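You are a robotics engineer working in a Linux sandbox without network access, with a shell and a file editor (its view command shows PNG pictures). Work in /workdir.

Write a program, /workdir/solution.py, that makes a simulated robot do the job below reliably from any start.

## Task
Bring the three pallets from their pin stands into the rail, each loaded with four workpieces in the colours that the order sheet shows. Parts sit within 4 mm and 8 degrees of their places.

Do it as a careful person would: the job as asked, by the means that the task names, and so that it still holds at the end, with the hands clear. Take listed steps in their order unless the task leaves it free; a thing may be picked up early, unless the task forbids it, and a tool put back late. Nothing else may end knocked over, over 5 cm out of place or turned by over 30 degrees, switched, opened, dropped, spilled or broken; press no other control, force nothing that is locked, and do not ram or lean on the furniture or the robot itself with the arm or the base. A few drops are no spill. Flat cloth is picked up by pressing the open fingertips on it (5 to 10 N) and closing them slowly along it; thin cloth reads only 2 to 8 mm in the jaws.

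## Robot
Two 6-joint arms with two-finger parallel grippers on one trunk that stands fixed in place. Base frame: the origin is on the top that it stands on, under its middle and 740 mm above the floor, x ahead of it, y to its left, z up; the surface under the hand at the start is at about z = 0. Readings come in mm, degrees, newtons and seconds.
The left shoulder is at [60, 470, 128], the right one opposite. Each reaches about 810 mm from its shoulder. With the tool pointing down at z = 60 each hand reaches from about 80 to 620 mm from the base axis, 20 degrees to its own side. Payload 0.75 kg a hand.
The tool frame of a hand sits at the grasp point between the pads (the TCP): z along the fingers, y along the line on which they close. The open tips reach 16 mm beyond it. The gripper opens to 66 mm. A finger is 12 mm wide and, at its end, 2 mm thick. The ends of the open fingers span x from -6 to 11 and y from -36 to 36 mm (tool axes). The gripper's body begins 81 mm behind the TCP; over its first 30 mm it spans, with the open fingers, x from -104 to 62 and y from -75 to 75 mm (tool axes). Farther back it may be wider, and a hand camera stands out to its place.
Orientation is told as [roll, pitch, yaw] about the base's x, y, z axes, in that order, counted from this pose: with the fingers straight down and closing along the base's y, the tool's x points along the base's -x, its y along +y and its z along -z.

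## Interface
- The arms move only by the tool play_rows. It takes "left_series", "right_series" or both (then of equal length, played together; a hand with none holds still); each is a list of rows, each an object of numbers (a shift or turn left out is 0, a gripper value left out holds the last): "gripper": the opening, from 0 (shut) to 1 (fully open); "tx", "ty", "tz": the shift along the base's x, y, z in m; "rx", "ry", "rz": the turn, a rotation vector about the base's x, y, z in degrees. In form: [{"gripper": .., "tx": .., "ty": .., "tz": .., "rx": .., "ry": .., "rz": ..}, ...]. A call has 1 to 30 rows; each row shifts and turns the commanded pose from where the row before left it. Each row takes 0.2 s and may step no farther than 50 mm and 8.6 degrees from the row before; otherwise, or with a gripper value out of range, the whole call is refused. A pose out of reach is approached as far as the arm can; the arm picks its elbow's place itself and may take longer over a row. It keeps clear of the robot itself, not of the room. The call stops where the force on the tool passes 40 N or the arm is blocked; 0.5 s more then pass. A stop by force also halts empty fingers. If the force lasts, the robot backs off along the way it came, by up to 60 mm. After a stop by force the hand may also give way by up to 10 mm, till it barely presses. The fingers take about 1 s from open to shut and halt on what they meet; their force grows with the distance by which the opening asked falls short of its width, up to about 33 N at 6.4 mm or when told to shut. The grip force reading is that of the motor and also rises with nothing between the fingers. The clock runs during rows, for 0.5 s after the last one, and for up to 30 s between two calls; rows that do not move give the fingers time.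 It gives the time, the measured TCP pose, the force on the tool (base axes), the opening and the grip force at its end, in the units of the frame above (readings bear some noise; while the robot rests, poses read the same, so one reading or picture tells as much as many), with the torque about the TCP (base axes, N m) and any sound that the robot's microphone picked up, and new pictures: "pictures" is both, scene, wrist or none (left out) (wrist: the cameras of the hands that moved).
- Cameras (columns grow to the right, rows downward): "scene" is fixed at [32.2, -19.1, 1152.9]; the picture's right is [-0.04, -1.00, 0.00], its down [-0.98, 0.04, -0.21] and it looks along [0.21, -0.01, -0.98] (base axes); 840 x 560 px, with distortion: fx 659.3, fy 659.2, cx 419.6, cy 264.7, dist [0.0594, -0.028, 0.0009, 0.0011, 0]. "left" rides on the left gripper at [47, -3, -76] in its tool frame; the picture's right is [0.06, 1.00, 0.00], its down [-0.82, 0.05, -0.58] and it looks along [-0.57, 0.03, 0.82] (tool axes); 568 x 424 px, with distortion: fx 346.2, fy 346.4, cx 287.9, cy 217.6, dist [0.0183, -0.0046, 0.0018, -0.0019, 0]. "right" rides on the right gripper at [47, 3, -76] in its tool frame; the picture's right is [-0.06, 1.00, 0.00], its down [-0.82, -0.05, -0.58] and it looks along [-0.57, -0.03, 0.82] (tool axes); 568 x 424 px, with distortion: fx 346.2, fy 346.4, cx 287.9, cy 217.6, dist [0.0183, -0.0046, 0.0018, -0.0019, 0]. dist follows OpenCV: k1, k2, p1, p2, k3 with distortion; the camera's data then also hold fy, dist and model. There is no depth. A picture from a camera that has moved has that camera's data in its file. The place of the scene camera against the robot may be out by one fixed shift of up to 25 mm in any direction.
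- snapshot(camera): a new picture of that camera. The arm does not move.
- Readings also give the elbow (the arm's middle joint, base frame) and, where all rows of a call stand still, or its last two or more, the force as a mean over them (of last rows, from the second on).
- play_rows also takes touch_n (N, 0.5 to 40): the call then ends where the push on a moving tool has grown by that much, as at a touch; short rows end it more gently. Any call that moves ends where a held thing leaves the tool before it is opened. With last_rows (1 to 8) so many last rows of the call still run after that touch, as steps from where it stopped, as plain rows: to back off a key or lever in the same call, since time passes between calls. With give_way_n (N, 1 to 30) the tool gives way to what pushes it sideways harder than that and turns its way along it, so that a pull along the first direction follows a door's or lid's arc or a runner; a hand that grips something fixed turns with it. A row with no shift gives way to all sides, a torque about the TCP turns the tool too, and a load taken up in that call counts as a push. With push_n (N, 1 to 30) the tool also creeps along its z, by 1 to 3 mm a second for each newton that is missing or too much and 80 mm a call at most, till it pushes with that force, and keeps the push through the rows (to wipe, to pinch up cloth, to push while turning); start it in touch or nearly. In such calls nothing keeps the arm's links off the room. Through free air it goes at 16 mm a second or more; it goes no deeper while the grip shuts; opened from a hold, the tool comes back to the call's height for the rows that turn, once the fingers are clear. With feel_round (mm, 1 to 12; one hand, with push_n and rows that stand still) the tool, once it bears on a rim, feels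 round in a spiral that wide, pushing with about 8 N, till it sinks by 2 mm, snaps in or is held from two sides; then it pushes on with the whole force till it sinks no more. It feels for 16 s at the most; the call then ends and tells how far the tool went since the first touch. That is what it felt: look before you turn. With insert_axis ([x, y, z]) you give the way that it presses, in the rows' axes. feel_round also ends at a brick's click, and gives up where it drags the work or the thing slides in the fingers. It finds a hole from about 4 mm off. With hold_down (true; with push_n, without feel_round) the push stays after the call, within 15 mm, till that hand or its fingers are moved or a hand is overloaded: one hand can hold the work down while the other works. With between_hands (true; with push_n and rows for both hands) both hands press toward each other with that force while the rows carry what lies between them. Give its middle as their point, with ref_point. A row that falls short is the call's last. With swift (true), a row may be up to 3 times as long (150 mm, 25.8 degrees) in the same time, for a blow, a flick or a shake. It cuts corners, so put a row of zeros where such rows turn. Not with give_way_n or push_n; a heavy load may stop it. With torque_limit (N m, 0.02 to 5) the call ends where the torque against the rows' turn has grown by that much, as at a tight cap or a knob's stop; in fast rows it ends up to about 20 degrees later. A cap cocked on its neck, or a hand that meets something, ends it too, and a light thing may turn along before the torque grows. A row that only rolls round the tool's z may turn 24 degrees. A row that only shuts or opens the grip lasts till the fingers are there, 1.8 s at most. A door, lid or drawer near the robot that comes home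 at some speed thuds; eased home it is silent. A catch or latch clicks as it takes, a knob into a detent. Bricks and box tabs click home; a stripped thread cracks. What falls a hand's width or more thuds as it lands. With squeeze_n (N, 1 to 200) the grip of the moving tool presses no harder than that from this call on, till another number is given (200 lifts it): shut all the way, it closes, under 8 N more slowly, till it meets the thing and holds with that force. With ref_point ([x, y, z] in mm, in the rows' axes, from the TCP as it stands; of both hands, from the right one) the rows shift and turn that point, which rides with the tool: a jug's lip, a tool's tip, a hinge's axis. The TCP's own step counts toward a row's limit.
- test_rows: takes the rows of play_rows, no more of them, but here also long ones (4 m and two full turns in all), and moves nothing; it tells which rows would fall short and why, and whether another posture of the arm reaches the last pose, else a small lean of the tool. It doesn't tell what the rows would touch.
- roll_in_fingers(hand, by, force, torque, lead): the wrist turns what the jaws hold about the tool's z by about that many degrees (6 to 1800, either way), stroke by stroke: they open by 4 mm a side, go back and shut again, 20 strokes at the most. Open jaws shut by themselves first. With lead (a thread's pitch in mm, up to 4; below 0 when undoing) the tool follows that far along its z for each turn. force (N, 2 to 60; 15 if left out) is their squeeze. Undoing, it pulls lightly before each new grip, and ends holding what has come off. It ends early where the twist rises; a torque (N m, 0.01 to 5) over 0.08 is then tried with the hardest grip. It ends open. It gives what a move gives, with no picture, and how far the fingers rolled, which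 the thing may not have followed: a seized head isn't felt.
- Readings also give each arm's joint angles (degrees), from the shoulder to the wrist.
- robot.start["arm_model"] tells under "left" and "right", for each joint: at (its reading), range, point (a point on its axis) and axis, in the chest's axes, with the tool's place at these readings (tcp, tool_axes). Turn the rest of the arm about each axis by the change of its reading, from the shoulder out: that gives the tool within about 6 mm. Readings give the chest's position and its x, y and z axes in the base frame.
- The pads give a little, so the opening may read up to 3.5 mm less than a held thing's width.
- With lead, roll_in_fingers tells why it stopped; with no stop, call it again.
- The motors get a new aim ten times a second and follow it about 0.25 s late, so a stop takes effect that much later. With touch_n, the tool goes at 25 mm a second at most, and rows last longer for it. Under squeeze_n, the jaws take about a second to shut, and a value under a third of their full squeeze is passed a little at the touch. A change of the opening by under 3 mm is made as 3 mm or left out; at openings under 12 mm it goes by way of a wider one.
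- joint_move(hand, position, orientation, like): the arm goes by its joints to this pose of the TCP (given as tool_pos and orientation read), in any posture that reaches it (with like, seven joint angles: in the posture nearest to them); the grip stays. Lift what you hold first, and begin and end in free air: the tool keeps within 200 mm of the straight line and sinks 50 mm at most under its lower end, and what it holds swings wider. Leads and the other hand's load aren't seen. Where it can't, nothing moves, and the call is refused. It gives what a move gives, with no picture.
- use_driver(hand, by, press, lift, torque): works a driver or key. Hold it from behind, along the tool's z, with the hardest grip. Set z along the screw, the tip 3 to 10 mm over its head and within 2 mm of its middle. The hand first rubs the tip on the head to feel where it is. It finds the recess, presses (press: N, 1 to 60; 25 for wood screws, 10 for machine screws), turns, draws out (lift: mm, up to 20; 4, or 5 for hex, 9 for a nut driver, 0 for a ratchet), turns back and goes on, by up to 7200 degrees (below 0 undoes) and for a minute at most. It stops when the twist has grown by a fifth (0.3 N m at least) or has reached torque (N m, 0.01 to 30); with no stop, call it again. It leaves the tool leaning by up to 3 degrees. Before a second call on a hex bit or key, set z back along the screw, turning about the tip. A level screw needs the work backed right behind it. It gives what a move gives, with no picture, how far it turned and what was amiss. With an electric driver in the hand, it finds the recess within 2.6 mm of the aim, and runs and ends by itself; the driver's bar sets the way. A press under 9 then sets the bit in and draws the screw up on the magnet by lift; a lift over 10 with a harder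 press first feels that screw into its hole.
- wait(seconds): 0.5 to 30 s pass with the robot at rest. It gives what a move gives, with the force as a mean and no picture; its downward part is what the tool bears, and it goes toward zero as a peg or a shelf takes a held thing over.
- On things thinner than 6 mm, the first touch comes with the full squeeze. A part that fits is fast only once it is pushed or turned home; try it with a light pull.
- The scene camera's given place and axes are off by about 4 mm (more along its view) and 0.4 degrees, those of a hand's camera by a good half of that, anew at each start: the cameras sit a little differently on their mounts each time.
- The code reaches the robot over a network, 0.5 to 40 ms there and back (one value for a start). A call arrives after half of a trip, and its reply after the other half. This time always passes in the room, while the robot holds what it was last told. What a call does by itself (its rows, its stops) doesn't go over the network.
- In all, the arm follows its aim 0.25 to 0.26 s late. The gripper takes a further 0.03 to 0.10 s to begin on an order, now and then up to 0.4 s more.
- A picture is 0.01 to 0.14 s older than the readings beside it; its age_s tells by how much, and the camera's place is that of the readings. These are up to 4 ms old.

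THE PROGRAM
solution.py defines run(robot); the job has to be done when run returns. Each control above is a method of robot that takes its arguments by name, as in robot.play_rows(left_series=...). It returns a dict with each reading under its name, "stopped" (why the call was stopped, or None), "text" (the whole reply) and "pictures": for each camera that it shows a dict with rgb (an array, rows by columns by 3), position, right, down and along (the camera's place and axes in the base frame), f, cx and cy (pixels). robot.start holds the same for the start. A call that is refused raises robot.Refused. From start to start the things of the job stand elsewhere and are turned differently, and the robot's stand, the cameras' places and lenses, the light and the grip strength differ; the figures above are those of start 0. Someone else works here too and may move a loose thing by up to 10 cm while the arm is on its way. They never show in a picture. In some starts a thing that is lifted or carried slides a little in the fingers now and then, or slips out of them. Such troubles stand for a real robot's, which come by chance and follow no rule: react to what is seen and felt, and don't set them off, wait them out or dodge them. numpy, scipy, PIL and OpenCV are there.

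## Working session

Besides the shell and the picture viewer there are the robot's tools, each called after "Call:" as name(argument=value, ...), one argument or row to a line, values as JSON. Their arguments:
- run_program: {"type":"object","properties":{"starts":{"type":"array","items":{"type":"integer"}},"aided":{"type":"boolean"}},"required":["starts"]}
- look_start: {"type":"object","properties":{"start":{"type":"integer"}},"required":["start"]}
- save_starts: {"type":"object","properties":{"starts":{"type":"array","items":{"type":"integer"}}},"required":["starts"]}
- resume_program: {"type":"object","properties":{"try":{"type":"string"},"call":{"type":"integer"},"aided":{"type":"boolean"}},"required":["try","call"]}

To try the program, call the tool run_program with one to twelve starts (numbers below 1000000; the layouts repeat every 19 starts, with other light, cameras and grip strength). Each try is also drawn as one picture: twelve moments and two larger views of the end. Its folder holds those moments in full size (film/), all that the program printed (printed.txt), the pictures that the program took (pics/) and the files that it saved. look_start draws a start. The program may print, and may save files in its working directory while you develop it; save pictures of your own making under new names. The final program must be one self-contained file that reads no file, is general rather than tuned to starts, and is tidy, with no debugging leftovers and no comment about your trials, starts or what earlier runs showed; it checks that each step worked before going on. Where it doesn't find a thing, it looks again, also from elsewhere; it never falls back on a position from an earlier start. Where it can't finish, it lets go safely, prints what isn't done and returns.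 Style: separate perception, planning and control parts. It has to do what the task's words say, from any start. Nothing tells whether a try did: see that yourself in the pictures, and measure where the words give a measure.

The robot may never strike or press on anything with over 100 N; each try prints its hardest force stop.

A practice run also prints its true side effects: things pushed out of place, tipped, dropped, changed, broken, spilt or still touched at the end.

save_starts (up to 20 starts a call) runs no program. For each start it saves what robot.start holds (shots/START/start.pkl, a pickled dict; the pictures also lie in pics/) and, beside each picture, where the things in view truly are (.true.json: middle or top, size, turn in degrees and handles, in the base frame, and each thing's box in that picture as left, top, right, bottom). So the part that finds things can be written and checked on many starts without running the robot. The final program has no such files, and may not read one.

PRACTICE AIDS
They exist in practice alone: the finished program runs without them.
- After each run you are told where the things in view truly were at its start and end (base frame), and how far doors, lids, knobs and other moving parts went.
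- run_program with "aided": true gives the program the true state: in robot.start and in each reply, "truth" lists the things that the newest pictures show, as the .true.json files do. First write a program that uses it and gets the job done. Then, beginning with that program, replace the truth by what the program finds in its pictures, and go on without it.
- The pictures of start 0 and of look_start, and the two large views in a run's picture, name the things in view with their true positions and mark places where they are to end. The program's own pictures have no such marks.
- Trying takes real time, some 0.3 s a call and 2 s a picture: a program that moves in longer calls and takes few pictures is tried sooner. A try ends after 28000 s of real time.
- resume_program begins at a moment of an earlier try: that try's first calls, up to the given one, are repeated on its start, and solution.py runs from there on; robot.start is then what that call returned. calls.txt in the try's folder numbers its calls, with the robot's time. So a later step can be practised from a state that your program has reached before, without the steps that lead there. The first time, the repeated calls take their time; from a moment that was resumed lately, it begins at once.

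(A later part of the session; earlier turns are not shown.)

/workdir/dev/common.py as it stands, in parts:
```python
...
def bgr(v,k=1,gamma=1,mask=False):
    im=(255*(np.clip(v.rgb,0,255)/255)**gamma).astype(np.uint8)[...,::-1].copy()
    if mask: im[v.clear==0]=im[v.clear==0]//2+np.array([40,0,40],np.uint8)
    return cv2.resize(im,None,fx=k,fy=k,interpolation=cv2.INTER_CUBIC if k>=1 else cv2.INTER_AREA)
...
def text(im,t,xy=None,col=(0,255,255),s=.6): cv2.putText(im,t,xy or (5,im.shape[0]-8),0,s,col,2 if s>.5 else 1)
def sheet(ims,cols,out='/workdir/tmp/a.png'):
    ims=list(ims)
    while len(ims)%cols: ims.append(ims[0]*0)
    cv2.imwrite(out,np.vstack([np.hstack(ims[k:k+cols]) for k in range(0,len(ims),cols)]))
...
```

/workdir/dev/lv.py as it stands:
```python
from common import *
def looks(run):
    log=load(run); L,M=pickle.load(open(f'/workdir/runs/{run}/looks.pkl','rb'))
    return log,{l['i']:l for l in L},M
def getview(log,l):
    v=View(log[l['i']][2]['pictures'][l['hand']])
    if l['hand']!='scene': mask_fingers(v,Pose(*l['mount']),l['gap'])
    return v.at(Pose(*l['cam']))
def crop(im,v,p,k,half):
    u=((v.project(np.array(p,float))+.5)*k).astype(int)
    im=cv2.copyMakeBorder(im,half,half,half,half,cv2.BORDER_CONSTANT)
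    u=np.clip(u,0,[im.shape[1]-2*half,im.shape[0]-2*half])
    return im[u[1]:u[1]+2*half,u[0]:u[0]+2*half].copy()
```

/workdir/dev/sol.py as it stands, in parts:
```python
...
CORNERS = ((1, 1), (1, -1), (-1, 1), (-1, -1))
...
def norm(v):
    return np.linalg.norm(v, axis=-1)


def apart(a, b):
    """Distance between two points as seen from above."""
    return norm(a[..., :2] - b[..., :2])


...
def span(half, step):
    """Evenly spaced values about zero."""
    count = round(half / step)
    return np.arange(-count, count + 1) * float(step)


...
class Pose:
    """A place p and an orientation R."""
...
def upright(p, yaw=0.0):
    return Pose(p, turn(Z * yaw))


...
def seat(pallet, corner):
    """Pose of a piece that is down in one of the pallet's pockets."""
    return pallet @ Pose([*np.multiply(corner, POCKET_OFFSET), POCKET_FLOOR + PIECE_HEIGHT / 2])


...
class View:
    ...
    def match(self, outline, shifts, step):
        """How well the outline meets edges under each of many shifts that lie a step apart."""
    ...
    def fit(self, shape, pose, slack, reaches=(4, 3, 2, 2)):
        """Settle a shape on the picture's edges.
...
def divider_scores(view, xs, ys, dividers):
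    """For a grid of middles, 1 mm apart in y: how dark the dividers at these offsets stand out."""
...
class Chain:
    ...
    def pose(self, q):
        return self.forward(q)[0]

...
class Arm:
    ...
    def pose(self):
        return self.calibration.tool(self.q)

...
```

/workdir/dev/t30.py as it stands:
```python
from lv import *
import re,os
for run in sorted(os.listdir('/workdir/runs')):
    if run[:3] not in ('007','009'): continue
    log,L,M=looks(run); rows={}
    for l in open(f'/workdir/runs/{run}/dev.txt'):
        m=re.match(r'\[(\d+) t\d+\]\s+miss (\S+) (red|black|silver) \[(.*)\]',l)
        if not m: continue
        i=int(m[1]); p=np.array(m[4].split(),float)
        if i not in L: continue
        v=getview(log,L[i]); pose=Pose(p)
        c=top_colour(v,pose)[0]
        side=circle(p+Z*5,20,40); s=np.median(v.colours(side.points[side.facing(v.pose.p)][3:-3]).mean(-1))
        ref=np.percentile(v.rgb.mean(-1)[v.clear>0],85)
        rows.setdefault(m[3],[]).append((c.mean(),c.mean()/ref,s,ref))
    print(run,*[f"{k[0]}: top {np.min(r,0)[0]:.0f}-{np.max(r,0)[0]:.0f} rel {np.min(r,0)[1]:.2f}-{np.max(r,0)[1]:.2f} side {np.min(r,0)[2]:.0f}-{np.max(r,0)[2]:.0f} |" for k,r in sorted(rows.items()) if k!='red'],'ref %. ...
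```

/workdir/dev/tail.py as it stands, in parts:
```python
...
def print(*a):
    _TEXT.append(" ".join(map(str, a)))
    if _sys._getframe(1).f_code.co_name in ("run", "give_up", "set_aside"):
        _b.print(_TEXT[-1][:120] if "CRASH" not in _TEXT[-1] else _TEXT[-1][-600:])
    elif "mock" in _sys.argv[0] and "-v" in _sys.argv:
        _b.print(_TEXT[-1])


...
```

```bash
cd /workdir/dev; sed -i "s/open(f'\/workdir\/runs\/{run}\/dev.txt')/open(f'\/workdir\/runs\/{run}\/'+('dev.txt' if run[:3]!='007' else 'printed.txt'))/" t30.py; python t30.py
```

```text
007_start0 b: top 19-36 rel 0.13-0.19 side 37-98 | s: top 75-145 rel 0.51-0.65 side 46-91 | ref 131-237
007_start14 b: top 25-59 rel 0.14-0.37 side 0-88 | s: top 89-138 rel 0.52-0.66 side 54-90 | ref 156-210
007_start6 b: top 24-32 rel 0.14-0.18 side 39-95 | s: top 84-137 rel 0.53-0.66 side 57-123 | ref 142-226Traceback (most recent call last):
  File "/workdir/dev/t30.py", line 16, in <module>
    print(run,*[f"{k[0]}: top {np.min(r,0)[0]:.0f}-{np.max(r,0)[0]:.0f} rel {np.min(r,0)[1]:.2f}-{np.max(r,0)[1]:.2f} side {np.min(r,0)[2]:.0f}-{np.max(r,0)[2]:.0f} |" for k,r in sorted(rows.items()) if k!='red'],'ref %.0f-%.0f'%tuple(np.percentile([x[3] for r in rows.values() for x in r],[0,100])))
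                                                                                                                                                                                                                                           ~~~~~~~~~~~~~^^^^^^^^^^^^^^^^^^^^^^^^^^^^^^^^^^^^^^^^^^^^^^^^^^
    return _quantile_unchecked(
        a, q, axis, out, overwrite_input, method, keepdims, weights)
    return _ureduce(a,
                    func=_quantile_ureduce_func,
    ...<5 lines>...
                    overwrite_input=overwrite_input,
                    method=method)
    r = func(a, **kwargs)
    result = _quantile(arr,
                       quantiles=q,
    ...<2 lines>...
                       out=out,
                       weights=wgt)
    slices_having_nans = np.isnan(arr[-1, ...])
                                  ~~~^^^^^^^^^
IndexError: index -1 is out of bounds for axis 0 with size 0
```

```bash
cd /workdir/dev; sed -i "s/^    print(run,\*/    if rows: print(run,*/" t30.py; python t30.py | tail -7; python - <<'E'
from lv import *
import re
ims=[]
for run in ['007_start14','009_start8','009_start17']:
    log,L,M=looks(run); n=0
    for l in open(f'/workdir/runs/{run}/'+('dev.txt' if run[:3]!='007' else 'printed.txt')):
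        m=re.match(r'\[(\d+) t\d+\]\s+miss (\S+) (black|silver) \[(.*)\]',l)
        if not m or int(m[1]) not in L: continue
        n+=1
        if n>8: break
        v=getview(log,L[int(m[1])]); p=np.array(m[4].split(),float)
        im=crop(bgr(v),v,p,1,90); text(im,m[3]); ims.append(im)
sheet(ims,8)
E
```

```text
007_start6 b: top 24-32 rel 0.14-0.18 side 39-95 | s: top 84-137 rel 0.53-0.66 side 57-123 | ref 142-226
009_start13 b: top 22-33 rel 0.12-0.19 side 35-89 | s: top 87-132 rel 0.51-0.72 side 48-103 | ref 147-207
009_start17 b: top 15-23 rel 0.12-0.16 side 24-65 | s: top 69-125 rel 0.51-0.65 side 44-81 | ref 116-195
009_start2 b: top 18-29 rel 0.13-0.18 side 31-77 | s: top 72-136 rel 0.50-0.70 side 48-95 | ref 134-200
009_start4 b: top 29-39 rel 0.15-0.22 side 40-98 | s: top 89-135 rel 0.52-0.66 side 44-140 | ref 160-228
009_start7 b: top 20-29 rel 0.13-0.19 side 36-69 | s: top 81-134 rel 0.55-0.87 side 47-83 | ref 137-179
009_start8 b: top 28-39 rel 0.15-0.21 side 46-109 | s: top 97-148 rel 0.54-0.73 side nan-nan | ref 154-232
numpy/_core/fromnumeric.py:3860: RuntimeWarning: Mean of empty slice.
  return _methods._mean(a, axis=axis, dtype=dtype,
numpy/_core/_methods.py:144: RuntimeWarning: invalid value encountered in divide
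  ret = ret.dtype.type(ret / rcount)
```

View /workdir/tmp/a.png

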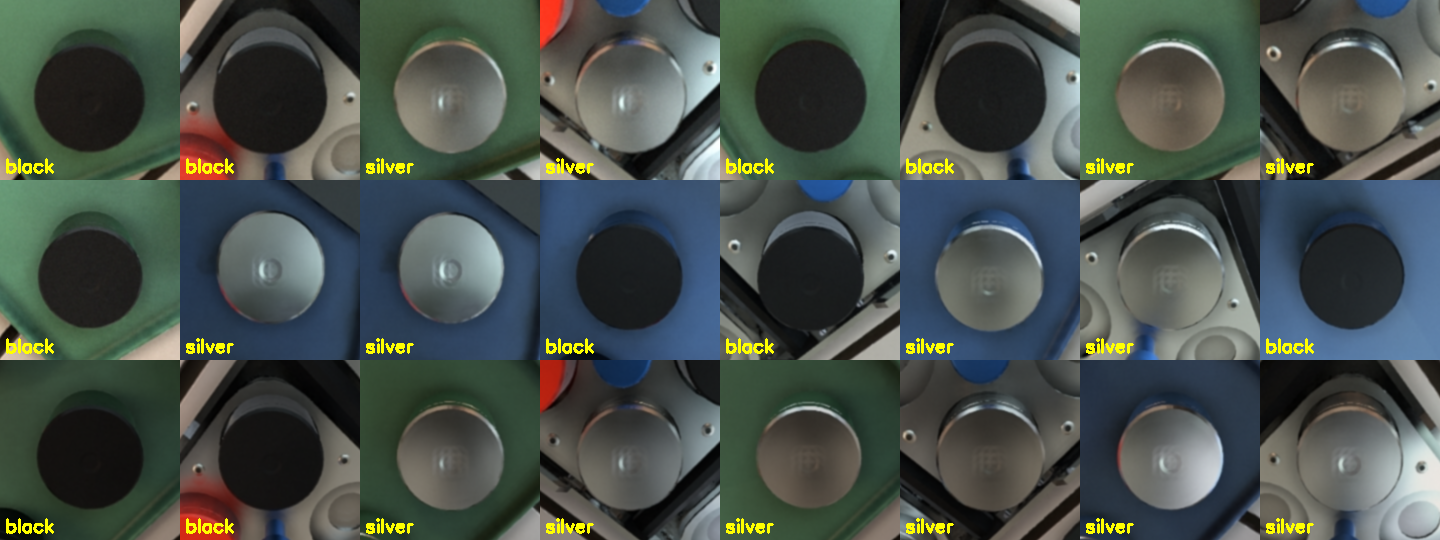

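```bash
cd /workdir/dev; cat > t31.py <<'E'
from lv import *
import re,os
R=[]
for run in sorted(os.listdir('/workdir/runs')):
    if run[:3] not in ('009',): continue
    log,L,M=looks(run); pal=None
    for l in open(f'/workdir/runs/{run}/dev.txt'):
        m=re.match(r'.*settle_pallet measure_pocket \[(.*)\] yaw (\S+)',l)
        if m: pal=upright(np.array(m[1].split(),float),float(m[2]))
        m=re.match(r'\[(\d+) t\d+\]\s+miss (0\S+) (red|black|silver) \[(.*)\]',l)
        if not m: continue
        i=int(m[1]); p=np.array(m[4].split(),float)
        if i not in L: continue
        v=getview(log,L[i]); s=min((seat(pal,c) for c in CORNERS),key=lambda s:apart(s.p,p))
        f=v.fit(sunk_piece_outline,Pose(p),[4,4,2,4,4,4])
        top=f.pose@(Z*15)-s@(Z*15)
        R.append([apart(p,s.p),p[2]-s.p[2],apart(f.pose.p,s.p),f.pose.p[2]-s.p[2],f.pose.tilt,f.support,norm(top[:2])])
R=np.array(R); print(len(R)); print(np.percentile(R,[0,5,50,95,100],axis=0))
E
python t31.py
```

```text
72
[[ 0.25 -1.90  0.13 -2.99  0.60  0.66  0.06]
 [ 0.34 -1.50  0.34 -2.60  1.10  0.69  0.30]
 [ 0.91  1.10  1.05  0.86  2.21  0.87  0.93]
 [ 1.91  1.90  2.23  2.21  6.95  0.96  1.95]
 [ 2.17  3.00  3.39  3.51  9.87  0.97  2.38]]
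```

```bash
cd /workdir/dev; cat > t32.py <<'E'
from lv import *
import re,os
ims=[]
for run in sorted(os.listdir('/workdir/runs')):
    if run[:3] not in ('009',): continue
    log,L,M=looks(run); out=[]
    for l in open(f'/workdir/runs/{run}/dev.txt'):
        m=re.match(r'\[(\d+) t\d+\]\s+miss (\d\S+) pallet \[(.*)\]',l)
        if not m: continue
        i=int(m[1]); p=np.array(m[3].split(),float)
        v=getview(log,L[i]); xs,ys=p[0]+span(12,1),p[1]+span(12,1)
        sc=divider_scores(v,xs,ys,(-62,62)); a,b=np.unravel_index(sc.argmax(),sc.shape)
        out.append(f"{float(m[2]):.1f}:{sc.max():.2f}@{ys[b]-p[1]:.0f}")
        if len(ims)<4 and len(out) in(1,5): ims.append(bgr(v,.7))
    print(run,*out)
sheet(ims,4)
E
python t32.py; grep -h " bay \[" ../runs/009*/dev.txt | cut -c1-90 | head -12
```

```text
009_start1 1.4:0.47@0 0.8:0.37@-1
009_start13 0.8:0.50@1 1.6:0.51@0 1.8:0.46@1 0.5:0.63@-1 3.8:0.18@0 1.6:0.27@0 1.4:0.33@-1
009_start17 0.8:0.52@0 0.8:0.49@1 1.0:0.49@-1 0.6:0.47@-2 1.1:0.30@2 0.8:0.37@-1
009_start2 4.6:0.42@1 0.6:0.48@-1 1.0:0.53@1 0.5:0.48@-1 0.5:0.37@0 0.6:0.48@-2 0.9:0.26@1
009_start4 1.0:0.51@1 1.7:0.49@-1 0.3:0.50@0 1.0:0.48@-2 1.9:0.26@1 0.8:0.27@1 1.2:0.35@2
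009_start7 1.4:0.51@1 1.2:0.55@0 1.6:0.50@-1 1.2:0.45@-3 1.9:0.43@0 1.9:0.44@-1 1.5:0.43@0 1.6:0.30@0
009_start8 0.9:0.47@-1 0.3:0.48@1 0.9:0.48@1 1.2:0.44@-1 0.5:0.23@2 1.4:0.36@1
[5 t18]    bay [ 207.9  196.1    3.1] expected [ 212.0  206.0    3.0]
[11 t37]    bay [ 210.8  205.5    3.1] expected [ 212.0  206.0    3.0]
[96 t179]    bay [207.9 -51.8   3.1] expected [210.8 -42.0   3.0]
[102 t197]    bay [208.1 -41.9   3.1] expected [210.8 -42.0   3.0]
[126 t241]    bay [ 207.9   83.7    3.1] expected [ 208.1   82.0    3.0]
[5 t16]    bay [ 270.4  154.2    3.1] expected [ 274.0  144.0    3.0]
[11 t34]    bay [ 270.5  143.9    3.1] expected [ 274.0  144.0    3.0]
[35 t71]    bay [ 270.7   21.6    3.1] expected [ 270.5   20.0    3.0]
[60 t116]    bay [ 270.1 -103.7    3.1] expected [ 270.7 -104.0    3.0]
[66 t134]    bay [ 270.4 -103.6    3.1] expected [ 270.7 -104.0    3.0]
[5 t18]    bay [ 246.0  149.7    3.1] expected [ 250.0  146.0    3.0]
[11 t36]    bay [ 246.0  146.0    3.2] expected [ 250.0  146.0    3.0]
```

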